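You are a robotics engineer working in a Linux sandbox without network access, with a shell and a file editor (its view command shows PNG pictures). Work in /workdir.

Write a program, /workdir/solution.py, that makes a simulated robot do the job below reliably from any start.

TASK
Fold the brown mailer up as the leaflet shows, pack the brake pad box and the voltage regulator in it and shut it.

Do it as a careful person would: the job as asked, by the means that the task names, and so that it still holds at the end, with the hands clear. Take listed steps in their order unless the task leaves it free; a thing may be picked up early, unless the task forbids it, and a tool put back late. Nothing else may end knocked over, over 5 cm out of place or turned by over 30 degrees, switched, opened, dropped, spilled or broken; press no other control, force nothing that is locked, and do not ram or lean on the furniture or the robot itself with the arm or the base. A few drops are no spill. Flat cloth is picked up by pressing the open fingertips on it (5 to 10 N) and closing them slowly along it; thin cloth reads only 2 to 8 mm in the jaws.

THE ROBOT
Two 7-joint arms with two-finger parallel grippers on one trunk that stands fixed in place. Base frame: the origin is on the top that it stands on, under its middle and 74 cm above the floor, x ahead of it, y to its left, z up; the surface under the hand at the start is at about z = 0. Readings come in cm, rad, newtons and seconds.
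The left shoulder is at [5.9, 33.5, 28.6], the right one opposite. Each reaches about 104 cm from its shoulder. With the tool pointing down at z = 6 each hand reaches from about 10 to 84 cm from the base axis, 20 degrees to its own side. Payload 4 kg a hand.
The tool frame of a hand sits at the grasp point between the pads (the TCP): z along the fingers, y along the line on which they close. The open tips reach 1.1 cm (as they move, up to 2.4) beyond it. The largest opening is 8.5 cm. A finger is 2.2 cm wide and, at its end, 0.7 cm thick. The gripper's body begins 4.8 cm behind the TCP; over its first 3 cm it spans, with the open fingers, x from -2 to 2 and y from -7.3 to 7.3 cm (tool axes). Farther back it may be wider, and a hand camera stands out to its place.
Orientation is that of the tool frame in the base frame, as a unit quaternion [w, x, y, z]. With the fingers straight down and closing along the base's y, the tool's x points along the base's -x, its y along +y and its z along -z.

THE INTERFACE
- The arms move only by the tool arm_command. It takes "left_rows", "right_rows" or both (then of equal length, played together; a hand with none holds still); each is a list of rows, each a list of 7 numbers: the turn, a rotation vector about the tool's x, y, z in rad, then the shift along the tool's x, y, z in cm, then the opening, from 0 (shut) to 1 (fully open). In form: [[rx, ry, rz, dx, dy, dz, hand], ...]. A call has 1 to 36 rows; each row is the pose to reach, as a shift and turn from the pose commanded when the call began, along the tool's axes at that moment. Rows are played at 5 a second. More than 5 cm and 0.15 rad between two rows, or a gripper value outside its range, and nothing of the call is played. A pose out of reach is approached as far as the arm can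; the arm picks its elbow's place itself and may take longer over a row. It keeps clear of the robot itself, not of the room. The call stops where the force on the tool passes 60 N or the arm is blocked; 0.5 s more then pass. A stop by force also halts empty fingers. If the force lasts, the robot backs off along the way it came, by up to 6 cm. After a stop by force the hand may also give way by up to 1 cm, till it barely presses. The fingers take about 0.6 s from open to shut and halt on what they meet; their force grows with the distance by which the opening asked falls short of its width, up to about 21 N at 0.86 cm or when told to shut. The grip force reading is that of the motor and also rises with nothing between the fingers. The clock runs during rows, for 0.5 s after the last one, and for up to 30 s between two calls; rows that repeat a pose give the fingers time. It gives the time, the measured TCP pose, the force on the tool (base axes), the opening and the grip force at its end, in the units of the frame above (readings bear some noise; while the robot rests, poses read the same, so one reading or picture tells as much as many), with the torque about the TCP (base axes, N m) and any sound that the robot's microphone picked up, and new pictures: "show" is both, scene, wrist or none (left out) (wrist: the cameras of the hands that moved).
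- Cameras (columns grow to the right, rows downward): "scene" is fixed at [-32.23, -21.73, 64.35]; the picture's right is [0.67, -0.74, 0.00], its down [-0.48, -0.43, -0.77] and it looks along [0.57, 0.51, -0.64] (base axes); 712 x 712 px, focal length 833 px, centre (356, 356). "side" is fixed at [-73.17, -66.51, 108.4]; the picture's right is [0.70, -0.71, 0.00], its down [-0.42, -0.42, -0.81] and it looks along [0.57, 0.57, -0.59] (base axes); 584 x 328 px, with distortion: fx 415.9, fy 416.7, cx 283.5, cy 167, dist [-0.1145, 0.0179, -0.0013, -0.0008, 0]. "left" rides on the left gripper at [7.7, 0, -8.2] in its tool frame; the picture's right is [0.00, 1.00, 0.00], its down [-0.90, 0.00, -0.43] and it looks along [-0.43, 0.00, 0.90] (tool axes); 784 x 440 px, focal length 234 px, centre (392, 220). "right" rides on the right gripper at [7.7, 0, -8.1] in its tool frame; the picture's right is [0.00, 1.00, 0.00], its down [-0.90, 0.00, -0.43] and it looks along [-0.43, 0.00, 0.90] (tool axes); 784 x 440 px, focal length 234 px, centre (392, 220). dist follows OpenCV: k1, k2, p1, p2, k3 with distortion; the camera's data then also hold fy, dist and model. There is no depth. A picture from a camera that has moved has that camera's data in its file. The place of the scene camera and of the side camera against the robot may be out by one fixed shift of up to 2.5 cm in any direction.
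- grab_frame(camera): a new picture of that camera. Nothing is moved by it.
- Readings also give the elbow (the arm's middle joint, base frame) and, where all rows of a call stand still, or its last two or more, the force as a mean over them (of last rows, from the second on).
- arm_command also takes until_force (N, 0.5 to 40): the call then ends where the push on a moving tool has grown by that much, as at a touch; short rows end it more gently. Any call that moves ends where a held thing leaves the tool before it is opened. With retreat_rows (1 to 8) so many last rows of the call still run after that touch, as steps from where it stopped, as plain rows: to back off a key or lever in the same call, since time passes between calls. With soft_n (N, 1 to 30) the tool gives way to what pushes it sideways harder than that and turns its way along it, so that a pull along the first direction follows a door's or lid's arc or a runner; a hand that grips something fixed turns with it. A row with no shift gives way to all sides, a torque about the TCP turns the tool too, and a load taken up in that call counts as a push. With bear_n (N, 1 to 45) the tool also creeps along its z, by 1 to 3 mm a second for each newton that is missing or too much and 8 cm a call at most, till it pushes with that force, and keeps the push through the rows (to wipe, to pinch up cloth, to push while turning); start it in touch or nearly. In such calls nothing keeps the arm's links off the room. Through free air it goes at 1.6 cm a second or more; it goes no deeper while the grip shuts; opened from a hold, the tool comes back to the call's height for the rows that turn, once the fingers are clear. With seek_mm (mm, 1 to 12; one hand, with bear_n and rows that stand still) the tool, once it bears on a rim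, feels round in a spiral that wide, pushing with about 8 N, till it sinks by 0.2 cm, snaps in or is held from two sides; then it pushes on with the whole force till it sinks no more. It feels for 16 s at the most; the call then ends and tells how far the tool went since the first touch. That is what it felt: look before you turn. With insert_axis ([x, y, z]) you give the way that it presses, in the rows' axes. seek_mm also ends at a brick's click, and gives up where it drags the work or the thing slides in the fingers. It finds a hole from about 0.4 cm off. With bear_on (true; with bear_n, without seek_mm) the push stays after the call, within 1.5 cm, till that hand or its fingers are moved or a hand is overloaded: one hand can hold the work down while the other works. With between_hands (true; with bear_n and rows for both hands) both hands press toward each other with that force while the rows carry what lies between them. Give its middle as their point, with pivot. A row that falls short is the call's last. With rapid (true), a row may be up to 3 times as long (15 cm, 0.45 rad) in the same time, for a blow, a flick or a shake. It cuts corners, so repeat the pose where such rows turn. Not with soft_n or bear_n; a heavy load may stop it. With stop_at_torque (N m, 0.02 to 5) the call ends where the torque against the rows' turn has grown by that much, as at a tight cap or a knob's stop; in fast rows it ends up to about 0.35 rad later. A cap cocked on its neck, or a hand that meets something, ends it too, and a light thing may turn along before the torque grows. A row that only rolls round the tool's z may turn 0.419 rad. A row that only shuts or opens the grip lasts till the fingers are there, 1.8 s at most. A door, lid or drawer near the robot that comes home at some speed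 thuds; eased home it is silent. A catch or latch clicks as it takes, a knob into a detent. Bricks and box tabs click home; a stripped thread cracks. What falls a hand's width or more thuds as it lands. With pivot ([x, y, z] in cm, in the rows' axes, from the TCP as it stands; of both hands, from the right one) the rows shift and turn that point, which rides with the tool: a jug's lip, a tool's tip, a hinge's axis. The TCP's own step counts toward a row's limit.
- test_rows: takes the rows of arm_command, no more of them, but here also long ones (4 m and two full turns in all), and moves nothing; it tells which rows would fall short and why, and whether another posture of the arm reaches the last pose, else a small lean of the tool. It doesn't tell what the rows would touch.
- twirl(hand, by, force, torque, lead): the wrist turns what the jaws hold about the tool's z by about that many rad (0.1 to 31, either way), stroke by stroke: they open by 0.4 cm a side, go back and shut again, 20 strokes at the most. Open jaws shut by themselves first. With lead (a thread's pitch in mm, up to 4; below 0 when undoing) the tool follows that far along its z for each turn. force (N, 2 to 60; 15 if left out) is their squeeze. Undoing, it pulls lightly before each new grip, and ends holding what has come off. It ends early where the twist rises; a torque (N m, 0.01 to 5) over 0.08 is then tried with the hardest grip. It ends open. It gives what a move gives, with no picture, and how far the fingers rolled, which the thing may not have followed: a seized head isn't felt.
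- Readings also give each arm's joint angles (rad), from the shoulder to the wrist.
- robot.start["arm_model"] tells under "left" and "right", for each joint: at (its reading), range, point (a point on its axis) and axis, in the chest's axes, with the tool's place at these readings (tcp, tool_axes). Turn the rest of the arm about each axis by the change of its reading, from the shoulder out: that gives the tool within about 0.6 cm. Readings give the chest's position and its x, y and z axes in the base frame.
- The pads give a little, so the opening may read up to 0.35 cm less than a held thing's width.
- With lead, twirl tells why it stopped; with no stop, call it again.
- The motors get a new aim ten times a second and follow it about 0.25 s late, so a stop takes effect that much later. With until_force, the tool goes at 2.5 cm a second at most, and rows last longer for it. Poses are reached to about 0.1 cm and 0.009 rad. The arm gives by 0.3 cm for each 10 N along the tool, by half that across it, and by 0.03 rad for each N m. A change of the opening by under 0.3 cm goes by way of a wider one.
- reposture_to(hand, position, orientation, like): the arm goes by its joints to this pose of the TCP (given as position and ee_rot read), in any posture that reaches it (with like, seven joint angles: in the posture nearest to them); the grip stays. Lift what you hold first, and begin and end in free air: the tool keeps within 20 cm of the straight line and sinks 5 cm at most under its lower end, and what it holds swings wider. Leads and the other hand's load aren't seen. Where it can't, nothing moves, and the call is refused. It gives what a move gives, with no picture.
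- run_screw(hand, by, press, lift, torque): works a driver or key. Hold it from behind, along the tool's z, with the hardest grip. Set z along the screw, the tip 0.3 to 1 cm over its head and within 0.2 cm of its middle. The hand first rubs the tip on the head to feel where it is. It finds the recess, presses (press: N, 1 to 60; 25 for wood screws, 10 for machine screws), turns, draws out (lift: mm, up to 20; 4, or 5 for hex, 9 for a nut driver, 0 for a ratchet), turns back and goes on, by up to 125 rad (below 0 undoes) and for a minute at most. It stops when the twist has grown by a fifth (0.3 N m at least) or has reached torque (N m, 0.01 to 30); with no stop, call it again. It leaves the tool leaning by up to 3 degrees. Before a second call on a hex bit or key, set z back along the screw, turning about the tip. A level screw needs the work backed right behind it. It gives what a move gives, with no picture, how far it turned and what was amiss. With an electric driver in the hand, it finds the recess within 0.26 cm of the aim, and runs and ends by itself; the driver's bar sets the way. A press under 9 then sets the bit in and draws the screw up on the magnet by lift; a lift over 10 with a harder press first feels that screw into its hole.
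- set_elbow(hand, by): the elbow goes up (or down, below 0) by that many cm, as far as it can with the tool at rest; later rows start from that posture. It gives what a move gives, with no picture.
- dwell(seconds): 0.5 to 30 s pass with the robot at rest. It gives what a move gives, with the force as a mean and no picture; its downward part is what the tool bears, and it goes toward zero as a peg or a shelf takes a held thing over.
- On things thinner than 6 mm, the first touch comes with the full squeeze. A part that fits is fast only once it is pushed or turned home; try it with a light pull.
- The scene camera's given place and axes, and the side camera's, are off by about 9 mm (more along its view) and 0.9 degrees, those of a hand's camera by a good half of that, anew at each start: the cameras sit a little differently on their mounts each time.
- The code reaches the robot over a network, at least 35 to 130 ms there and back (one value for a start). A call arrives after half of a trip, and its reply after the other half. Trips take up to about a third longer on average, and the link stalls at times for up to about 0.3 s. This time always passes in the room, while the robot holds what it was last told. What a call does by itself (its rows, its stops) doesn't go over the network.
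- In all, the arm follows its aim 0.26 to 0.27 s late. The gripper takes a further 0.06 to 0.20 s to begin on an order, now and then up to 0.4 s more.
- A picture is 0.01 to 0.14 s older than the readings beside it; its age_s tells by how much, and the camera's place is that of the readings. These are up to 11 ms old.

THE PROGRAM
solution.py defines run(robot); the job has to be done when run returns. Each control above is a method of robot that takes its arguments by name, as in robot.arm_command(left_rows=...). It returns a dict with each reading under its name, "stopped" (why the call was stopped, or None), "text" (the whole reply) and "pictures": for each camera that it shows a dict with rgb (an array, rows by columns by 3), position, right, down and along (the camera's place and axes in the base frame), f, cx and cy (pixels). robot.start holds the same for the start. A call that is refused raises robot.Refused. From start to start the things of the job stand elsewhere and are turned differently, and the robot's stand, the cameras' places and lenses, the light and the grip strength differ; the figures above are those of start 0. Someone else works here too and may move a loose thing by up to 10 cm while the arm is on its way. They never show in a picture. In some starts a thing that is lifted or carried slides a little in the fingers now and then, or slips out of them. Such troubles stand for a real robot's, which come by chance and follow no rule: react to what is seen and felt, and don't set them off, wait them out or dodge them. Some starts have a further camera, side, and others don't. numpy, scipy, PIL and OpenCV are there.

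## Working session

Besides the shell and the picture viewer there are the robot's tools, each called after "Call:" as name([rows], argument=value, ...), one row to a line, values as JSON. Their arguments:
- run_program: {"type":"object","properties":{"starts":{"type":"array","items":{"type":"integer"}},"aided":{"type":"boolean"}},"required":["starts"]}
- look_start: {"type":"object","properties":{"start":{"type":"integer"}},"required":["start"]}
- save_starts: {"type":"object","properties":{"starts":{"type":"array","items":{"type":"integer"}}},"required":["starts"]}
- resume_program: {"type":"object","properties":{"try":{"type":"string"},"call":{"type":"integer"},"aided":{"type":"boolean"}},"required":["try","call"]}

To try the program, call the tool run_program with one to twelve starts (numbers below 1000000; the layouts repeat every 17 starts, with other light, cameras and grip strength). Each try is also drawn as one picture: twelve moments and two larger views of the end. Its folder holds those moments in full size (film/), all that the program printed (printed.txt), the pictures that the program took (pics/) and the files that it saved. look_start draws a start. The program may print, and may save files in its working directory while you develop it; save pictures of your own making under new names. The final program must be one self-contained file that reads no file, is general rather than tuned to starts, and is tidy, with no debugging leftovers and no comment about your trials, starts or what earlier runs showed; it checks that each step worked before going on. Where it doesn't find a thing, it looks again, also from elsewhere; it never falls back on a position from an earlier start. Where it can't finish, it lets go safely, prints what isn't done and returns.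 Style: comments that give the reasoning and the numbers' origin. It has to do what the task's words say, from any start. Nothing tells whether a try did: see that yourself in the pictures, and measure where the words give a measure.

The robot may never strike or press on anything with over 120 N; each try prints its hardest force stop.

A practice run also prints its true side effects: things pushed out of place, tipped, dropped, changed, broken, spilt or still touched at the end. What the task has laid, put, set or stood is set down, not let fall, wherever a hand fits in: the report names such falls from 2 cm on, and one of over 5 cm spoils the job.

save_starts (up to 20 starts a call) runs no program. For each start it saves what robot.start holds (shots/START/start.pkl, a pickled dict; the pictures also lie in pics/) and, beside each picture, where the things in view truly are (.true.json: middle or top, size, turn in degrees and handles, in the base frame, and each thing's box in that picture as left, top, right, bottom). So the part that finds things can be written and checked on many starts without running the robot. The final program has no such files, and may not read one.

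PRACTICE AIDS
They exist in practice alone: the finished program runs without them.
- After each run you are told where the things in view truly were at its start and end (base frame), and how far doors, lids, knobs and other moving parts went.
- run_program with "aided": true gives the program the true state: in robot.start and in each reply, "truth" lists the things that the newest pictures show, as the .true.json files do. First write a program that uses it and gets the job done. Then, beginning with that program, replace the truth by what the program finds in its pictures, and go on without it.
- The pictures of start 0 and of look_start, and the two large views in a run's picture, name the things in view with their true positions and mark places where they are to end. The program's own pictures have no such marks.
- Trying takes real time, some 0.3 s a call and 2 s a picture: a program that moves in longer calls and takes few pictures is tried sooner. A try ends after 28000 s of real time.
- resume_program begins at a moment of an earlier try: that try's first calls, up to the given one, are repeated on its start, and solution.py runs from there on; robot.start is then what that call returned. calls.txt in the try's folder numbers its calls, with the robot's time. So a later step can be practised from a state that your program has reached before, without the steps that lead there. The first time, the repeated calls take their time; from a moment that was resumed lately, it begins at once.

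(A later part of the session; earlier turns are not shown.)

```bash
cd /workdir/dev; cat steps.py; cat dbg.py; cat m2.py; cat B L V
```

```text
CARD = 0.3
HALF_X, HALF_Y = 5.15, 8.82
WALL = 6.3
LID = 9.96
TUCK = 5.65
MID = CARD / 2


def press(bot, hand, pose, force=20):
    bot.travel(hand, [pose.moved(3 * EZ), pose])
    bear(bot, hand, pose, force)


def bear(bot, hand, pose, force):
    bot.move(hand, pose.moved(0.4 * EZ), 1.5)
    bot.move(hand, [pose.moved(0.3 * EZ)] * 8, bear_n=force, bear_on=True, insert_axis=(pose.R.T @ -EZ).tolist())
    bot.aim[hand] = bot.pose(hand).moved(gap=pose.gap)


class Crease:
    """Poses of a gripper that straddles a flap; the crease runs through `hinge`, the flat flap lies toward `out`."""

    def __init__(self, hinge, out, camera, sense=1):
        self.hinge, self.out, self.sense = np.asarray(hinge, float), out, sense
        self.axis = np.cross(out, EZ)
        self.R = down(camera)

    def way(self, angle):
        return cos(angle) * self.out + sin(angle) * EZ

    def tool(self, slope):
        return turn(self.axis, slope - 90) @ self.R

    def push(self, angle, r, gap=5.0, slope=84, depth=0.0, roll=0, yaw=0):
        """The outer pad, or the side of the shut fingers, on the flap's edge, the tip `depth` beyond it."""
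        point = self.hinge + r * self.way(angle) + MID * self.way(angle - 90) - depth * self.way(max(angle, slope))
        Q = turn(self.axis, slope - 90) @ turn(EZ, self.sense * yaw) @ turn(self.out, self.sense * roll)
        aside = -self.sense * (1.1 if gap else 0.7) * self.axis
        return tip_at(point + aside, Q @ self.R, gap, Q @ ((gap / 2 or -1.1) * self.out + aside))

    def poke(self, angle, r, slope, half=1.1):
        """Shut tips on the flap's outer face, touching it with the corner that is nearer to it."""
        point = self.hinge + r * self.way(angle) + MID * self.way(angle - 90)
        corner = half * abs(cos(angle - slope))
        return tip_at(point + corner * self.way(angle - 90), self.tool(slope), 0)

    def pinch(self, slope, r, gap=0.0, hinge=None):
        hinge = self.hinge if hinge is None else hinge
        return tip_at(hinge + r * self.way(slope), self.tool(slope), 0).moved(gap=gap)


def raise_flap(bot, box, hand, c, length, later=(), gap=5.0, slope=84, preload=0.65, ramp=64):
    at = lambda h, r, slope=slope, depth=0, roll=0, yaw=8: box(c.push(np.degrees(h / length), r, gap, slope, depth, roll, yaw))
    start = at(0, length + 0.9)
    bot.travel(hand, [start.moved(2.5 * EZ), start] + list(later))
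    bot.move(hand, start.moved(0.6 * EZ), 1)
    bot.move(hand, start.moved(-0.5 * EZ), 0.1, until_force=3)
    z = (bot.aim[hand].p - start.p)[2]
    c.hinge = c.hinge + z * EZ
    bot.move(hand, [at(0, length + 0.8), at(0, length - 1.2)], 0.15, until_force=4)
    off = box.R.T @ (bot.aim[hand].p - at(0, length).p) @ c.out
    print('edge', round(off, 2), 'z', round(z, 2))
    c.hinge = c.hinge + off * c.out
    r = length - preload
    bot.move(hand, [at(0, r)] * 5, 0.2); tr(bot.now, bot.now[hand + '_ft_force'])
    bot.move(hand, [at(0.3, r), at(1.1, r), at(1.1, r, roll=20)], 0.25, 0.07); tr(bot.now, bot.now[hand + '_ft_force'])
    bot.move(hand, [at(1.5, r, (slope + ramp) / 2, 0, 20, 0), at(1.7, r, ramp, 0, 20, 0), at(2.2, length - 0.2, ramp, 0.7, 20, 0)], 0.25, 0.07); tr(bot.now, bot.now[hand + '_ft_force'])
    c.hinge = c.hinge - z * EZ


def take_flap(bot, box, hand, c, length, r):
    edge = length - 0.65
    bot.move(hand, box([c.push(35, edge, slope=78), c.push(45, edge, slope=70), c.push(56, edge - 0.2, slope=64),
                        c.push(72, edge - 0.5, slope=64), c.push(80, r, slope=64)]), 0.6)
    bot.move(hand, box([c.push(80, r, 3, 64), c.push(74, r, 1, 68)] + [c.pinch(70, r)] * 4), 0.35)
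    tr(bot.now, f"taken {bot.now[hand + '_gripper_width']}")


def shut(bot, hand, pose):
    """Shut the fingers on card at `pose`."""
    bot.move(hand, [pose.moved(gap=bot.aim[hand].gap), pose.moved(gap=0.8)] + [pose.moved(gap=0)] * 3, 0.8)


def grip(bot, hand, pose, later=(), gap=4.5):
    g = pose.moved(gap=gap)
    bot.travel(hand, [g.moved(-5 * g.R[:, 2]), g] + list(later))
    shut(bot, hand, pose)


def let_go(bot, hand, gap=4.0):
    a = bot.aim[hand].moved(gap=gap)
    bot.move(hand, [a, a, a, a.moved(-5 * a.R[:, 2])], 1.5)
    bot.park(hand)


def slide(bot, box, hand, to):
    bot.move(hand, to(box.local(bot.aim[hand])), 1.0, 0.06)


def plate(c, back, lid, slope, r=2.75, pull=0.0):
    return c.pinch(slope, r, hinge=c.hinge - (WALL + LID) * EX + WALL * c.way(back) + (LID + pull) * c.way(lid))


def back_wall(bot, box):
    c = Crease([HALF_X + WALL + LID, 0, MID], EX, -EY)
    hold = lambda x, lean=33: tip_at([x, 0, CARD + 1.1 * sin(lean)], turn(EY, -lean) @ down(-EX), OPEN)
    near, far = Place(11, 15, 0), Place(27, 17, 0)
    press(bot, 'right', box(hold(14.5)), 25)
    raise_flap(bot, box, 'left', c, TUCK, [near(plate(c, 0, 0, 70)), near(plate(c, 70, 70, 72)), far(plate(c, 110, 110, 95)), far(plate(c, 172, 110, 104))])
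    take_flap(bot, box, 'left', c, TUCK, 2.75)
    bot.lift('right', 2)
    bot.move('right', near(hold(-1, 20)).moved(2 * EZ))
    slide(bot, box, 'left', near); tr(bot.now, 'near')
    bear(bot, 'right', near(hold(-1, 20)), 25)
    pressed = bot.pose('right')
    bot.move('left', near([plate(c, a, a, max(66, a), pull=np.interp(a, (30, 60), (0.5, 0.1))) for a in (0, 0, 0, 3, 6, *range(10, 75, 5))]), 1); tr(bot.now, 70)
    bot.lift('right', 0.9); tr(bot.now, bot.pose('right').p - pressed.p)
    bot.move('right', pressed.moved(0.25 * EZ, OPEN))
    bot.move_both({'left': [far(near.local(bot.aim['left']))], 'right': [far(hold(-1)).moved(0.25 * EZ)]}, 1.0); tr(bot.now, 'far')
    bear(bot, 'right', far(hold(-1)), 20); tr(bot.now, 'far')
    bot.move('left', far([plate(c, a, a, s) for a, s in ((80, 75), (90, 80), (100, 88), (112, 95))]), 1); tr(bot.now, 112)
    bot.lift('right', 2)
    a = bot.aim['right']
    wall = Crease([HALF_X, -2, MID], EX, EX)
    presser = lambda angle, r=5.0: far(wall.poke(angle, r, 66))
    bot.move('right', [a.moved(vec(0, -20, 0), OPEN), Pose(a.p + vec(4, -24, 8), down(-EX), 0)]); tr(bot.now, 'free')
    bot.travel('right', [presser(128).moved(vec(1, -22, 5)), presser(128), presser(175)])
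    bot.move('left', far([plate(c, 122, 122, 99), plate(c, 132, 132, 104)]), 1); tr(bot.now, 'over')
    bot.move('right', [presser(128).moved(vec(1, 0, 3)), presser(122)], 2); snap(bot)
    path = [(132, 131, 131), (140, 137, 130), (148, 142, 127), (156, 147, 123), (164, 152, 119), (172, 156, 115), (180, 160, 112)]
    for p, b, l in path:
        bot.move_both({'left': [far(plate(c, b, l, 104))], 'right': [presser(p)]}, 0.5); tr(bot.now, (b, l, bot.now['left_ft_force'], bot.now['right_ft_force']))
    bot.move_both({'left': far([plate(c, b, l, 104) for b, l in ((150, 117), (140, 120), (132, 116))]), 'right': [presser(p) for p in (158, 140, 120)]}); tr(bot.now)
    bot.move('right', [presser(128).moved(vec(1, 0, 3)), presser(128).moved(vec(1, -22, 5))], 2); tr(bot.now)
    for b, l, s in ((120, 103, 96), (100, 83, 78), (83, 66, 62)):
        bot.move('left', far(plate(c, b, l, s)), 1); tr(bot.now, (b, l, s))
    let_go(bot, 'left', 6); tr(bot.now)


def front_wall(bot, box):
    c = Crease([-HALF_X, -2.2, MID], -EX, -EX)
    press(bot, 'left', box(tip_at([2.3, 7.5, CARD], down(-EX), OPEN)), 40); tr(bot.now)
    sweep = lambda: box([c.push(a, WALL - 0.1, 0, np.interp(a, (60, 150), (86, 64)), np.interp(a, (25, 60), (0.3, 1.0))) for a in range(30, 181, 10)])
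    raise_flap(bot, box, 'right', c, WALL, sweep(), 0, 89, 0.75); snap(bot)
    path = sweep()
    bot.move('right', path[:9], 0.7); tr(bot.now, bot.now['right_ft_force'])
    slow(bot, 'right', path[9:]); snap(bot)
    bot.move('right', path[:3:-1], 1.5); tr(bot.now)
    bot.park('right')
    bot.lift('left', 2); bot.park('left'); tr(bot.now); snap(bot)


def ear_path(side, end, slope, rest):
    out, inward = side * EY, -end * EX
    R = turn(side * EX, slope - 90) @ down(-out)
    hinge = vec(end * (HALF_X + MID), side * 8.48, 1.8)
    thick = 1.1 * sin(slope)
    if slope < 45:
        tip = lambda a, y, roll=0: tip_at(hinge + a * inward + y * out, turn(R[:, 2], side * end * roll) @ R, 0)
        first = tip(4.67 * sin(rest) - 2.1, 2.6, 45)
        sweep = [first.moved(-4 * R[:, 2]), first, tip(-1.2, 3.5, 20), tip(0.6, 3.6), tip(2, 3), tip(3, 2)]
    else:
        way = lambda a: cos(a) * out + sin(a) * inward
        tip = lambda a: tip_at(hinge + 3.9 * way(a) + thick * way(a - 90), turn(EZ, side * end * (max(a, -25) - 90)) @ R, 0)
        sweep = [tip(rest - 20).moved(6 * EZ), tip(rest - 20)] + [tip(a) for a in range(-20, 81, 20)]
    jaws = lambda a, b, y: tip_at(hinge + (a + b) / 2 * inward + (y + thick) * out + thick * EZ * np.clip(-y, 0, 1), R, a - b)
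    squeeze = [jaws(3.0, 3.0, 0.4), jaws(2.6, -1.5, 0.4), jaws(2.6, -1.5, -0.8), jaws(2.4, -0.5, -2), jaws(2.0, -0.3, -3.3), jaws(1.0, -0.2, -3.5), jaws(0.4, 0.4, -3.5)]
    leave = [jaws(1.1, -0.3, -3.5)] * 4 + [jaws(4.5, 0.1, -3.0), jaws(4.5, 0.1, -0.5), jaws(4.5, 0, 2)]
    leave.append(leave[-1].moved(-6 * R[:, 2]))
    return sweep, squeeze, leave


def ears(bot, box, hand, side, slopes):
    for end, slope, rest in zip((-1, 1), slopes, (-40, -22)):
        sweep, squeeze, leave = map(box, ear_path(side, end, slope, rest))
        bot.travel(hand, sweep + squeeze + leave)
        bot.move(hand, sweep[:2], 0.8); tr(bot.now)
        bot.move(hand, sweep[2:], 0.8); tr(bot.now)
        bot.move(hand, squeeze + squeeze[-1:] * 3, 0.35); tr(bot.now, bot.now[hand + '_gripper_width'])
        bot.move(hand, leave, 0.4); tr(bot.now)
    bot.park(hand)


def side_wall(bot, box, hand, side):
    out = side * EY
    c = Crease([2.5, side * HALF_Y, MID], out, -out, side)
    length = 12.98
    lean = turn(EY, 4 if hand == 'left' else 0)

    def rising():
        path = []
        for angle, slope, depth, spin in ((15, 50, 1.4, 0), (35, 50, 1.6, 0), (50, 50, 1.6, 0), (60, 50, 1.6, 0), (70, 50, 1.8, 30), (80, 50, 1.8, 60), (90, 50, 1.8, 90)):
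            a = c.push(angle, length - 0.1, 0, slope, depth)
            path.append(Pose(a.p - spin / 90 * 1.5 * EX, turn(a.R[:, 2], side * spin) @ a.R, 0))
        return box(path)

    def jaws(ya, za, yb, zb, shut=False):
        a, b = vec(1, side * ya, za), vec(1, side * yb, zb)
        R = lean @ turn(side * EX, -np.degrees(np.arctan2(za - zb, yb - ya))) @ down(-EX)
        return box(tip_at(a, R, 0) if shut else tip_at((a + b) / 2, R, np.linalg.norm(a - b)))

    roll = [jaws(7.7, 10.3, 11.9, 6.8, True), jaws(6.1, 9.4, 10.3, 5.9, True), jaws(6.1, 9.4, 10.3, 5.9), jaws(5.1, 8, 9.3, 5), jaws(4.8, 6.8, 9.1, 4.8),
            jaws(5, 4.9, 9.05, 3.8), jaws(5.4, 3, 9.1, 2.3), jaws(6, 1.7, 9.1, 1.3), jaws(6.8, 1.3, 9.1, 1.2)]
    raise_flap(bot, box, hand, c, length, rising() + roll, 0, 90, 0.35 if side > 0 else 0.45, 50)
    bot.move(hand, rising() + roll[:2], 0.8, 0.1); tr(bot.now)
    bot.move(hand, roll[2:3] * 3 + roll[3:], 0.4); tr(bot.now)
    for _ in range(3):
        if bot.move(hand, [jaws(8.3, 1.2, 9, 1.2, True)] * 5, 0.3):
            break
    tr(bot.now, bot.now[hand + '_gripper_width'])
    a = bot.aim[hand].moved(gap=1.8)
    bot.move(hand, [a, a, a, a.moved(7 * EZ)], 1); tr(bot.now)
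    top = jaws(8.3, 6.7, 9, 6.7, True)
    bot.move(hand, [top.moved(1.5 * EZ)] * 2 + [top.moved(0.2 * EZ)], 0.5)
    bot.move(hand, [top] * 8, bear_n=28); tr(bot.now, bot.now[hand + '_ft_force'])
    bot.aim[hand] = bot.pose(hand).moved(gap=0)
    bot.park(hand); tr(bot.now)


def item_pose(x, y, yaw, z=0.35, gap=OPEN):
    return Pose([x, y, z + tip_length(4.5)], down([cos(yaw), sin(yaw), 0]), gap)


def carry(bot, hand, a, b):
    bot.travel(hand, [a.moved(4 * EZ), a, b])
    bot.move(hand, [a] + [a.moved(gap=0)] * 3, 1.5)
    b = b.moved(gap=0)
    bot.move(hand, [a.moved(8 * EZ, 0), b.moved(8 * EZ), b.moved(EZ), b.moved(.05 * EZ)], 2.5)
    let_go(bot, hand, 7)
import builtins
_LOG=open('log.txt','w')
def print(*a): builtins.print(*a,file=_LOG,flush=True)
SHORT={'front wall':'F','back wall':'B','lid':'L','tuck flap':'T','left front ear':'lFe','right front ear':'rFe','left back ear':'lBe','right back ear':'rBe','left outer wall':'lO','left wall top':'lT','left inner wall':'lI','right outer wall':'rO','right wall top':'rT','right inner wall':'rI','left lid wing':'lW','right lid wing':'rW'}
PIV={'front wall':(-5.14,0),'back wall':(5.16,0),'left outer wall':(0.02,8.82),'right outer wall':(0.02,-8.82)}
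def tr(r,tag=''):
    if 'truth' not in r: return None
    T={t['name']:t for t in r['truth']}
    ang={v:T['brown mailer '+k]['now'] for k,v in SHORT.items() if 'brown mailer '+k in T}
    m=T.get('brown mailer'); pose=None
    if m:
        c=np.array(m['centre'][:2]); y0=np.radians(m['yaw']+90); z=np.exp(1j*y0)*30
        for k,q in PIV.items():
            if 'brown mailer '+k in T:
                d=np.array(T['brown mailer '+k]['pivot'][:2])-c; z+=complex(*d)*complex(*q).conjugate()
        pose=np.array([c[0],c[1],np.angle(z)])
    print('TR',tag,r.get('time'),(m['centre'],round(float(np.degrees(pose[2])),1),m['tilt']) if m else None,' '.join(f'{k}={v:.0f}' for k,v in ang.items()), [l for l in r['text'].split('\n') if 'sound' in l or 'heard' in l])
    return pose
def trace(bot,h,want):
    got=bot.pose(h); n=bot.now; o='left' if h=='right' else 'right'
    print(' go',h[0],n['time'],np.round(got.p,1),'err',(got.p-want.p).round(2),round(np.linalg.norm(rotvec(want.R.T@got.R)),3),'F',n[h+'_ft_force'],'w',n[h+'_gripper_width'],'other',(bot.pose(o).p-bot.aim[o].p).round(1),np.round(n[o+'_ft_force']),'q',np.round(n[h+'_joint angles'],1), (n['stopped'] or '')[:90],[l for l in n['text'].split('\n') if not l.startswith(('left_','right_','time','chest','left joints allow','right joints allow','stopped'))] or '')
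def true_place(bot,tag=''):
    p=tr(bot.now,tag)
    return None if p is None else Place(p[0],p[1],np.degrees(p[2]))
def snap(bot,*cams):
    for c in cams or ('scene',): bot.io.grab_frame(camera=c)
def true_item(bot,name,near):
    for src in (bot.now,bot.io.start):
        for t in src.get('truth',[]):
            if t['name']==name: return t['centre'][0],t['centre'][1],near+(t['yaw']-near+90)%180-90
def slow(bot,hand,poses,step=1):
    for i,p in enumerate(poses):
        bot.move(hand,[p,p,p,p],step); tr(bot.now,f"{i} F{np.round(bot.now[hand+'_ft_force'],1)} M{bot.now[hand+'_torque']} {bot.now['stopped'] or ''}")
def look(bot):
    bot.move('left',bot.aim['left'],show='scene')
def go(bot,box):
    bot.park('left'); bot.lift('right',2); bot.park('right')
    press(bot, 'left', box(tip_at([-0.2, 4.8, CARD+0.2], turn(EY,4)@turn(EX,-10)@down(EY), 0)), 35); tr(bot.now)
    side_wall(bot,box,'right',-1)
    bot.lift('left',2); bot.park('left'); snap(bot)
    bot.travel('right',[box(Pose([-4,0,16],down(-EX),8.5))]); snap(bot,'right'); tr(bot.now)
def run(robot):
    bot=Robot(robot)
    go(bot,true_place(bot))
def dry(robot):
    go(Robot(robot),Place(28,17,0))
#!/bin/bash
cd /workdir/dev; cat core.py dbg.py steps.py $1 > ../solution.py; python3 -m py_compile ../solution.py
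#!/bin/bash
cd /workdir/runs; d=$(ls -d * | sort -n | tail -${1:-1} | head -1); echo $d; cat $d/log.txt | sed -E 's/ [a-zA-Z]+=-?0\b//g; s/ \[\]$//; s/  +/ /g'
#!/usr/bin/env python3
# V [run-back] spec... : montage of pics (index from the end, e.g. p1 = last picture) or film (f3) into /tmp/v.png
import sys,glob
from PIL import Image
a=sys.argv[1:]; n=1
if a and a[0].isdigit(): n=int(a.pop(0))
d=sorted(glob.glob('/workdir/runs/*'))[-n]
P=sorted(glob.glob(d+'/pics/*.png')); F=sorted(glob.glob(d+'/film/*.png'))
fs=[P[-int(s[1:])] if s[0]=='p' else F[int(s[1:])] if s[0]=='f' else d+'/'+s[1:] for s in a]
print([f.split('runs/')[1] for f in fs])
ims=[Image.open(f).convert('RGB') for f in fs]
w=max(i.size[0] for i in ims); k=1 if len(ims)==1 else 2 if len(ims)<=6 else 3
hs=[max(i.size[1] for i in ims[j:j+k]) for j in range(0,len(ims),k)]
c=Image.new('RGB',(k*w,sum(hs)))
for i,m in enumerate(ims): c.paste(m,(i%k*w,sum(hs[:i//k])))
c.thumbnail((1400,1100)); c.save('/tmp/v.png')
```

Call:
resume_program(try="033_start7", call=190, aided=true)

```text
start 7: the program ran to its end; ended at 631 s after 32 calls; force stops 0; side effects: none; picture: runs/034_start7/film.png
truly, at the start (base frame, cm): brown mailer middle [9.0, 14.6, 0.2], turned -91.0 degrees; brake pad box middle [27.0, -3.2, 0.9], turned -22.0 degrees; brown mailer inside top [9.4, 14.6, 0.3], turned -91.0 degrees; voltage regulator middle [26.6, 44.3, 0.9], turned 151.0 degrees; mailer leaflet middle [50.0, 21.8, 13.3], turned -89.0 degrees; brown mailer tuck flap middle [33.2, 14.2, 0.2], turned to -0.0 degrees (shut 90.0, open 0.0); brown mailer right lid wing middle [25.3, 4.3, 0.2], turned to 0.0 degrees (shut 90.0, open 0.0); brown mailer lid middle [25.5, 14.3, 0.2], turned to -0.0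 degrees (shut 90.0, open 0.0); brown mailer left lid wing middle [25.6, 24.3, 0.2], turned to 0.0 degrees (shut 90.0, open 0.0); brown mailer back wall middle [17.3, 14.5, 0.2], turned to -0.0 degrees (shut 90.0, open 0.0); brown mailer right back ear middle [17.0, 3.7, 0.2], turned to 0.0 degrees (shut 90.0, open 0.0); red plug middle [23.2, -11.4, 0.7], turned -90.0 degrees; brown mailer left back ear middle [17.4, 25.2, 0.2], turned to 0.0 degrees (shut 90.0, open 0.0); red plug middle [23.2, -16.6, 0.7], turned -90.0 degrees; blue plug middle [23.2, -19.9, 0.7], turned -90.0 degrees
truly, at the end (base frame, cm): brown mailer middle [28.2, 17.3, 0.2], turned -91.0 degrees; brake pad box middle [35.0, -18.1, 0.9], turned -90.0 degrees; brown mailer inside top [28.6, 17.3, 0.3], turned -91.0 degrees; voltage regulator middle [32.0, 46.0, 0.9], turned 180.0 degrees; brown mailer front wall middle [23.0, 17.4, 3.3], turned to 88.4 degrees (shut 90.0, open 0.0); brown mailer lid middle [36.1, 17.2, 11.0], turned to -17.5 degrees (shut 90.0, open 0.0); brown mailer left wall top middle [28.4, 25.9, 6.5], turned to 89.3 degrees (shut 90.0, open 0.0); brown mailer right wall top middle [28.0, 8.8, 6.5], turned to 89.5 degrees (shut 90.0, open 0.0); brown mailer left front ear middle [25.4, 25.9, 3.2], turned to 89.4 degrees (shut 90.0, open 0.0); brown mailer tuck flap middle [39.4, 17.1, 18.0], turned to -3.5 degrees (shut 90.0, open 0.0); brown mailer left inner wall middle [28.4, 25.5, 3.4], turned to 90.0 degrees (shut 90.0, open 0.0); brown mailer right front ear middle [25.1, 8.9, 3.2], turned to 90.4 degrees (shut 90.0, open 0.0); brown mailer right inner wall middle [28.1, 9.2, 3.4], turned to 89.9 degrees (shut 90.0, open 0.0); brown mailer left outer wall middle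 [28.4, 26.2, 3.3], turned to 89.5 degrees (shut 90.0, open 0.0); brown mailer back wall middle [33.7, 17.2, 3.3], turned to 83.4 degrees (shut 90.0, open 0.0); brown mailer right outer wall middle [28.0, 8.5, 3.3], turned to 89.7 degrees (shut 90.0, open 0.0)
truly, parts that move: brown mailer tuck flap turns from 90 (shut) to 0 (open) degrees: -0 at the start, -3.5 to -0 on the way, -3.5 at the end; brown mailer right lid wing turns from 90 (shut) to 0 (open) degrees: 0 at the start, -1.3 to 0 on the way, -1.2 at the end; brown mailer lid turns from 90 (shut) to 0 (open) degrees: -0 at the start, -18.7 to -0 on the way, -17.5 at the end; brown mailer left lid wing turns from 90 (shut) to 0 (open) degrees: 0 at the start, -0.2 to 0 on the way, -0.1 at the end; brown mailer back wall turns from 90 (shut) to 0 (open) degrees: -0 at the start, -0 to 83.5 on the way, 83.4 at the end; brown mailer right back ear turns from 90 (shut) to 0 (open) degrees: 0 at the start, 0 to 101.1 on the way, 89.4 at the end; brown mailer left back ear turns from 90 (shut) to 0 (open) degrees: 0 at the start, 0 to 91 on the way, 89.4 at the end; brown mailer right outer wall turns from 90 (shut) to 0 (open) degrees: 0 at the start, 0 to 90.6 on the way, 89.7 at the end
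```

```bash
cd /workdir/dev; ./L | cut -c1-260; cat LS; cat mock.py; cat m1.py
```

```text
034_start7
TR 538.2 ([28.2, 17.4, 0.2], -1.2, 0) F=88 B=83 lFe=90 rFe=84 lBe=89 rBe=101 lO=90 lT=90 lI=90
 go l 541.7 [33.9 47.9 24.2] err [-0.06 -0.13 0.16] 0.005 F [0.9, -0.3, 0.7] w 0.01 other [0. 0. 0.] [-2. 0. 29.] q [-1.6 0.4 -1.4 2. 0.4 1.2 2.4] 
 go r 542.8 [29.8 9.4 1.6] err [-0.22 -0.56 -1.63] 0.019 F [-0.9, 0.3, -0.3] w 8.53 other [-0. -0.1 0.1] [-0. -0. 0.] q [ 1. 0.8 -0.1 1.7 0.1 0.6 2. ] 
 go r 545.9 [33.1 -9.7 24. ] err [0.08 0.26 0.03] 0.017 F [0.4, 0.5, 0.3] w 8.53 other [-0. -0.1 0.1] [-0. -0. -0.] q [ 0.7 0.2 -0. 1.9 0. 1.1 2.1] 
 go l 547.8 [33.9 47.9 24.1] err [-0.06 -0.13 0.14] 0.005 F [-0.2, -0.2, 0.0] w 0.01 other [-0. 0. 0.] [ 0. 2. -0.] q [-1.6 0.4 -1.4 2. 0.4 1.2 2.4] 
travel left room 0.13 [-0.5 0.1 -0. 2. 0. 1.1 -1.8] [ 0. 0.6 -0.2 2.5 -0.4 0.1 -1.4]
 go l 560.6 [34. 48. 24.] err [ 0.02 0.02 -0.02] 0.005 F [-0.3, 1.2, -0.4] w 0.01 other [-0. 0. 0.] [-1. 0. 1.] q [-0.5 0.1 -0. 2. 0. 1.1 -1.8] 
 go l 563.7 [28.4 22.7 5.9] err [0.08 0.13 0.07] 0.007 F [0.2, -0.3, -0.5] w 0.01 other [-0. 0. 0.] [-1. 1. 0.] q [-0.1 0.5 -0.3 2.5 -0.2 0.3 -1.6] 
 go l 564.8 [28.3 22.8 3.3] err [0.01 0.18 0.02] 0.004 F [-0.2, -0.2, 0.1] w 0.01 other [-0. 0. 0.] [ 0. 0. -0.] q [-0. 0.6 -0.3 2.5 -0.2 0.2 -1.6] 
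 go l 567.0 [28.3 22.8 2.8] err [ 0.03 0.14 -0.4 ] 0.007 F [-2.0, -0.9, 33.9] w 0.01 other [-0. 0. 0.] [ 0. 0. -0.] q [-0. 0.6 -0.3 2.5 -0.2 0.1 -1.6] 
TR 567.0 ([28.1, 17.3, 0.2], -1.0, 0) F=88 B=83 L=-19 lFe=89 rFe=84 lBe=89 rBe=99 lO=90 lT=90 lI=90
 go r 568.7 [ 33.1 -10. 24.2] err [ 0.07 -0.02 0.16] 0.016 F [-0.3, 0.0, -0.6] w 0.0 other [0. 0. 0.] [-2. -2. 35.] q [ 0.7 0.2 -0. 1.9 0. 1.1 2.1] 
travel right room 0.12 [ 0.7 0.2 0. 1.9 -0. 1.1 0.7] [ 0.6 0.9 -0.7 1.7 0.8 0.8 1.4]
 go r 573.8 [ 33. -10. 24.] err [-0.01 0.01 0.01] 0.003 F [-0.7, 0.2, -0.1] w 0.0 other [0. 0. 0.] [-1. -0. 36.] q [ 0.8 0.2 0.1 1.9 -0. 1.1 0.7] 
 go r 575.9 [30. -6.6 4.9] err [-0. -0.06 -0.03] 0.0 F [-0.6, 0.6, -0.4] w 0.0 other [0. 0. 0.] [-2. -1. 36.] q [ 0.8 0.6 -0. 2.1 0. 0.4 0.6] 
 go r 577.0 [30.1 -6.5 2.9] err [ 0.04 -0.01 -0.06] 0.003 F [0.5, 0.8, 0.9] w 0.0 other [0. 0. 0.] [-3. -0. 37.] q [ 0.8 0.6 -0. 2.2 0. 0.4 0.6] 
 go r 579.3 [30.1 -6.5 2.4] err [ 0.04 -0.01 0.5 ] 0.003 F [-0.3, 0.6, 0.0] w 0.0 other [0. 0. 0.] [-3. -1. 37.] q [ 0.8 0.6 -0. 2.2 0. 0.4 0.6] stopped in row 8 (right hand): the force on the tool changed by as much as was asked; the 
 go r 581.8 [30. -5.8 2.4] err [-0.07 -1.39 0.02] 0.006 F [0.7, -1.4, 0.6] w 0.0 other [ 0. 0. -0.] [-2. -0. 36.] q [ 0.8 0.6 -0. 2.1 0. 0.4 0.6] stopped in row 9 (right hand): the force on the tool changed by as much as was asked; the 
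edge 0.2 z 0.0
 go r 583.9 [30. -5.7 2.4] err [-0.05 -0.35 0.02] 0.014 F [0.7, -9.3, 2.3] w 0.0 other [ 0. 0. -0.] [-2. -1. 36.] q [0.9 0.6 0. 2.1 0. 0.4 0.5] 
TR [0.7, -9.3, 2.3] 583.9 ([28.1, 17.3, 0.2], -1.0, 0) F=88 B=83 lFe=89 lBe=89 lO=90 lT=89 lI=90
 go r 586.7 [30.8 -5.8 3.1] err [-0.02 -0.33 0.04] 0.008 F [-0.2, -6.7, 1.0] w 0.0 other [ 0. 0. -0.] [-2. -0. 37.] q [ 0.5 0.8 -0.2 1.9 -0.1 0.8 0.8] 
TR [-0.2, -6.7, 1.0] 586.7 ([28.2, 17.3, 0.2], -1.0, 0) F=88 B=83 lFe=89 lBe=89 lO=90 lT=89 lI=90 rT=4 rI=4
 go r 590.0 [31. -6. 2.6] err [ 0.02 -0.01 0.1 ] 0.004 F [-0.3, -2.9, 2.6] w 0.0 other [0. 0.1 0. ] [-2. 1. 37.] q [-0.3 1.1 -0.8 2.1 -0.2 0.3 1.6] 
TR [-0.3, -2.9, 2.6] 590.0 ([28.2, 17.3, 0.2], -1.0, 0) F=88 B=83 lFe=89 lBe=89 lO=90 lT=89 lI=90 rO=7 rT=4 rI=3
 go r 597.9 [28.9 6. 12.4] err [-0.01 0.12 0.02] 0.006 F [-0.4, 0.3, 0.9] w 0.0 other [0. 0.1 0. ] [-2. 1. 37.] q [ 0.1 0.7 -0.8 2.3 0.4 -0.2 2.1] 
 go r 599.8 [29.1 9.8 11.3] err [0.07 0. 0.06] 0.006 F [0.6, -1.9, -0.3] w 0.0 other [0. 0.1 0. ] [-2. -1. 37.] q [ 0.3 0.7 -0.7 2.2 0.3 -0.2 2. ] 
TR 599.8 ([28.2, 17.3, 0.2], -1.0, 0) F=88 B=83 lFe=89 lBe=89 rBe=99 lO=90 lT=89 lI=90 rO=91 rT=33 rI=13 rW=-1
 go r 606.2 [29. 9.4 3.9] err [0.02 0.12 0.23] 0.003 F [-1.6, 0.1, 4.4] w 2.44 other [0.1 0.1 0. ] [-2. 1. 37.] q [ 0.9 0.7 -0.2 1.8 0.2 0.6 1.9] 
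TR 606.2 ([28.2, 17.3, 0.2], -1.2, 0) F=88 B=83 lFe=89 rFe=93 lBe=89 rBe=92 lO=90 lT=89 lI=90 rO=90 rT=89 rI=74
 go r 608.5 [29.1 8.8 3.9] err [ 0.05 -0.24 0.27] 0.008 F [-0.6, -7.0, 7.9] w 0.95 other [0.1 0.1 0. ] [-1. 1. 36.] q [ 0.9 0.8 -0.2 1.7 0.2 0.7 1.9] 
TR 0.95 608.5 ([28.2, 17.3, 0.2], -1.2, 0) F=88 B=83 lFe=89 rFe=90 lBe=89 rBe=90 lO=90 lT=89 lI=90 rO=90 rT=71 rI=109
 go r 611.8 [29. 9.1 10.6] err [0.02 0.06 0.04] 0.004 F [0.3, -0.1, 1.0] w 1.84 other [0.1 0.1 0. ] [-2. 0. 36.] q [ 0.9 0.6 -0.2 1.7 0.2 0.9 1.9] 
TR 611.8 ([28.2, 17.3, 0.2], -1.2, 0) F=88 B=83 lFe=89 lBe=89 rBe=90 lO=90 lT=89 lI=90 rO=90 rT=73 rI=106 rW=-1
 go r 613.9 [29. 9.1 9.2] err [ 0.03 0.05 -0.06] 0.006 F [0.4, -0.4, 0.0] w 0.0 other [0.1 0.1 0. ] [-1. 1. 36.] q [ 0.9 0.7 -0.2 1.7 0.2 0.8 1.9] 
 go r 616.2 [29.1 9.3 8.9] err [ 0.04 0.26 -0.17] 0.005 F [-3.0, -5.0, 27.4] w 0.0 other [0.1 0.1 0. ] [-1. 1. 37.] q [ 0.9 0.7 -0.2 1.7 0.2 0.8 1.9] ['heard: click']
TR [-3.0, -5.0, 27.4] 616.2 ([28.2, 17.3, 0.1], -1.2, 0) F=88 lFe=89 rFe=91 lBe=89 rBe=90 lO=90 lT=89 lI=90 rO=90 rT=90 rI=89 rW=-1 ['heard: click']
 go r 618.9 [ 32.8 -10.2 22.5] err [-0.19 -0.18 -1.5 ] 0.004 F [0.3, 0.6, 0.3] w 0.0 other [0.1 0.1 0. ] [-2. 1. 37.] q [ 0.6 0.2 -0.2 1.9 0. 1. 2. ] 
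TR 618.9 ([28.2, 17.3, 0.2], -1.2, 0) F=88 B=84 L=-18 lFe=89 rFe=91 lBe=89 lO=90 lT=89 lI=90 rO=90 rI=90
 go l 620.0 [28.2 22.8 3.5] err [-0.08 0.07 -1.24] 0.007 F [0.2, 0.1, 0.1] w 0.01 other [-0. 0. -0.] [0. 0. 0.] q [-0. 0.5 -0.3 2.5 -0.2 0.2 -1.6] 
 go l 623.4 [34.1 48. 24. ] err [ 0.11 -0.04 -0.01] 0.006 F [-0.5, -0.6, 0.2] w 0.01 other [ 0. 0.1 -0. ] [ 1. -1. 0.] q [-0.4 0.1 0.1 2. -0. 1.1 -1.7] 
 go r 626.3 [33.2 -9.9 24. ] err [0.25 0.06 0.03] 0.005 F [0.3, -0.6, -0.5] w 8.48 other [ 0.1 -0.1 0. ] [ 0. -1. -0.] q [ 0.6 0.2 -0.2 1.9 0. 1.1 2. ] 
travel right room 0.75 [ 0.8 0.2 0.1 1.9 -0. 1.1 1.9] [ 1.2 0.7 -0.1 1.4 0. 1.1 1.9]
 go r 627.9 [ 33. -10. 24.] err [-0.01 0. -0.02] 0.003 F [-0.2, 0.3, 0.1] w 8.48 other [ 0.1 -0.1 0. ] [-0. 1. 1.] q [ 0.8 0.2 0.1 1.9 -0. 1.1 1.9] 
 go r 630.6 [24.2 17.7 16.1] err [-0.04 0.26 0.08] 0.004 F [-0.4, 0.0, -0.7] w 8.48 other [ 0.1 -0.1 0. ] [ 0. -0. -0.] q [ 1.2 0.7 -0.1 1.4 0.1 1.1 1.8] 
TR 630.6 ([28.2, 17.3, 0.2], -1.1, 0) F=88 B=83 L=-18 T=-4 lFe=89 rFe=90 lO=90 lT=89 lI=90 rT=90 rI=90
#!/bin/bash
/workdir/dev/L $1 | grep -E "^[^ ]|reach|limit|blocked|sound|heard" | grep -v "^travel.*room 0.[3-9]" | cut -c1-380
"""Offline dry run of ../solution.py: IK room and clearances."""
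import sys,pickle,inspect,os,numpy as np
from scipy.spatial.transform import Rotation as Rot
from scipy.spatial.distance import cdist
os.chdir('/tmp')
G={}; exec(compile(open('/workdir/solution.py').read(),'solution.py','exec'),G)
Pose,Arm,between,tip_length=G['Pose'],G['Arm'],G['between'],G['tip_length']
def hand(g):
    S=[]; t=tip_length(g)
    def seg(n,a,b,r,k):
        for p in np.linspace(a,b,k): S.append((n,p[0],p[1],-p[2],r))
    for s in (1,-1):
        for x in (-.7,.7):
            seg('finger',(x,s*(g/2+.4),-t+.4),(x,s*(g/2+.8),-t+3.4),.42,5)
            seg('link',(x,s*(g/2+2.3),-t+4),(x,s*(5.4+.13*g),6+.13*g),.85,5)
            seg('link',(1.7*x,s*(g/2+.8),-t+4.8),(1.7*x,s*1.3,7.5),.75,4)
            seg('link',(x,s*(5.4+.13*g),6+.13*g),(x,s*3.2,8),.85,3)
        seg('vision',(5,s*3,15.4),(6.7,s*3.1,15.4),1.5,2); seg('vision',(5,s,15.4),(6.7,s,15.4),1.5,2)
        seg('block',(-4.3,s*.9,8.6),(-4.3,s*.9,11.4),1.15,3)
    seg('camera',(8.6,0,9.4),(8.6,0,9.4),1.9,1); seg('camera',(4,0,11.5),(7,0,10.3),.9,3)
    seg('body',(0,0,11),(0,0,27),3.9,7)
    return [s[0] for s in S],np.array([s[1:] for s in S])
class Mock:
    class Refused(Exception): pass
    def __init__(s,n,foot=38.9):
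        s.start=pickle.load(open(f'/workdir/shots/{n}/start.pkl','rb')); s.foot=foot; st=s.start
        s.arm={h:Arm(st['arm_model'][h],st['chest position']) for h in ('left','right')}
        s.q={h:np.array(st[h+'_joint angles']) for h in s.arm}; s.p={}; s.t=0; s.calls=0
        for h in s.arm:
            w,x,y,z=st[h+'_ee_rot']; s.p[h]=Pose(st[h+'_position'],Rot.from_quat([x,y,z,w]).as_matrix(),8.5)
        F=[('mastfoot',(0,0,z),5.5) for z in (3,6,9)]+[('bracket',(x,0,14),3.5) for x in (-8,-4,0,3.5)]+[('mast',p,2.6) for p in np.linspace((-3,0,16),(-17,0,75),20)]
        F+=[('base',(6,y,z),4.7) for y in (33.3,-33.3) for z in range(2,30,3)]
        s.fn=[f[0] for f in F]; s.F=np.array([[*f[1],f[2]] for f in F]); s.worst={}
    def body(s,h):
        n,S=hand(s.p[h].gap); S[:,:3]=S[:,:3]@s.p[h].R.T+s.p[h].p
        P=s.arm[h].forward(s.q[h][None])[2][0]
        A=np.c_[np.linspace(P[5],P[3],8),np.full(8,4.8)]
        return n+['forearm']*8,np.vstack([S,A])
    def note(s,k,d,lim,txt=''):
        if d<lim and d<s.worst.get(k,(99,))[0]: s.worst[k]=(d,txt)
    def check(s,moved):
        B={h:s.body(h) for h in s.arm}
        (a,A),(b,C)=B['left'],B['right']
        D=cdist(A[:,:3],C[:,:3])-A[:,3:]-C[:,3]; i,j=np.unravel_index(D.argmin(),D.shape); s.note('hands',D[i,j],1.5,a[i]+'/'+b[j])
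        for h in moved:
            n,A=B[h]; k=np.array([x!='finger' for x in n]); at=str(s.p[h].p.round())
            z=np.where(k,A[:,2]-A[:,3],9); s.note(h+' table',z.min(),1.3,n[z.argmin()]+at)
            d=np.where((A[:,2]-A[:,3]<27)&(A[:,1]>-14)&(A[:,1]<44),(s.foot-A[:,0])*.883+A[:,2]*.469-A[:,3],9); s.note(h+' leaflet',d.min(),.7,n[d.argmin()]+at)
            D=cdist(A[:,:3],s.F[:,:3])-A[:,3:]-s.F[:,3]; i,j=np.unravel_index(D.argmin(),D.shape); s.note(h+' robot',D[i,j],2,n[i]+'/'+s.fn[j]+at)
    def reply(s,stopped=None):
        s.calls+=1
        if s.worst:
            st=[f'{f.function}:{f.lineno}' for f in inspect.stack() if f.filename=='solution.py' and f.function not in('move','move_both','shift')]
            print(s.calls,'<'.join(st[:3]),'|','; '.join(f'{k} {v[0]:.2f} {v[1]}' for k,v in s.worst.items())); s.worst={}
        r=dict(s.start,stopped=stopped,time=round(s.t,1),text='')
        for h in s.arm:
            x,y,z,w=Rot.from_matrix(s.p[h].R).as_quat()
            r.update({h+'_position':s.p[h].p.tolist(),h+'_ee_rot':[w,x,y,z],h+'_gripper_width':max(.27,s.p[h].gap),h+'_joint angles':s.q[h].tolist(),h+'_ft_force':[0,0,0]})
        return r
    def arm_command(s,left_rows=None,right_rows=None,until_force=None,bear_n=None,**o):
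        rows={h:r for h,r in (('left',left_rows),('right',right_rows)) if r}; a=dict(s.p); n=len(next(iter(rows.values())))
        if until_force: n=(n+1)//2
        for i in range(n):
            for h,R in rows.items():
                r=R[i]; p=s.p[h]=Pose(a[h].p+a[h].R@r[3:6],a[h].R@Rot.from_rotvec(r[:3]).as_matrix(),r[6]*8.5)
                q,miss=s.arm[h].solve(s.q[h][None],p.p,p.R,4); s.q[h]=q[0]; L=s.arm[h].limits
                s.note(h+' IK',(np.minimum(q[0]-L[:,0],L[:,1]-q[0])*[1,1,1,3,1,1,1]).min()-20*miss[0],.12,str(q[0].round(1))+str(p.p.round()))
            s.check(rows); s.t+=.2
        s.t+=.7
        return s.reply('force changed' if until_force else None)
    def reposture_to(s,hand,position,orientation,like):
        w,x,y,z=orientation; s.p[hand]=Pose(position,Rot.from_quat([x,y,z,w]).as_matrix(),s.p[hand].gap); s.q[hand]=np.array(like); s.check([hand]); s.t+=5
        return s.reply()
    def grab_frame(s,camera): return s.reply()
    def dwell(s,seconds): return s.reply()
G['MOCK']=True
m=Mock(int(sys.argv[1]) if len(sys.argv)>1 else 7)
G['trace']=lambda *a:None
G['dry'](m); print('calls',m.calls,'time',round(m.t))
def run(robot):
    bot=Robot(robot)
    back_wall(bot,true_place(bot))
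    look(bot)
    front_wall(bot,true_place(bot))
def dry(robot):
    bot=Robot(robot)
    back_wall(bot,Place(8,14.6,-1))
    front_wall(bot,Place(27,17,0))
```

```bash
cd /workdir/dev; tail -5 ../runs/034_start7/calls.txt; ./V p2 p1
```

```text
218 623.6 s grab_frame
219 626.3 s arm_command
220 627.9 s reposture_to
221 630.6 s arm_command
222 630.8 s grab_frame
['034_start7/pics/270_scene.png', '034_start7/pics/274_right.png']
```

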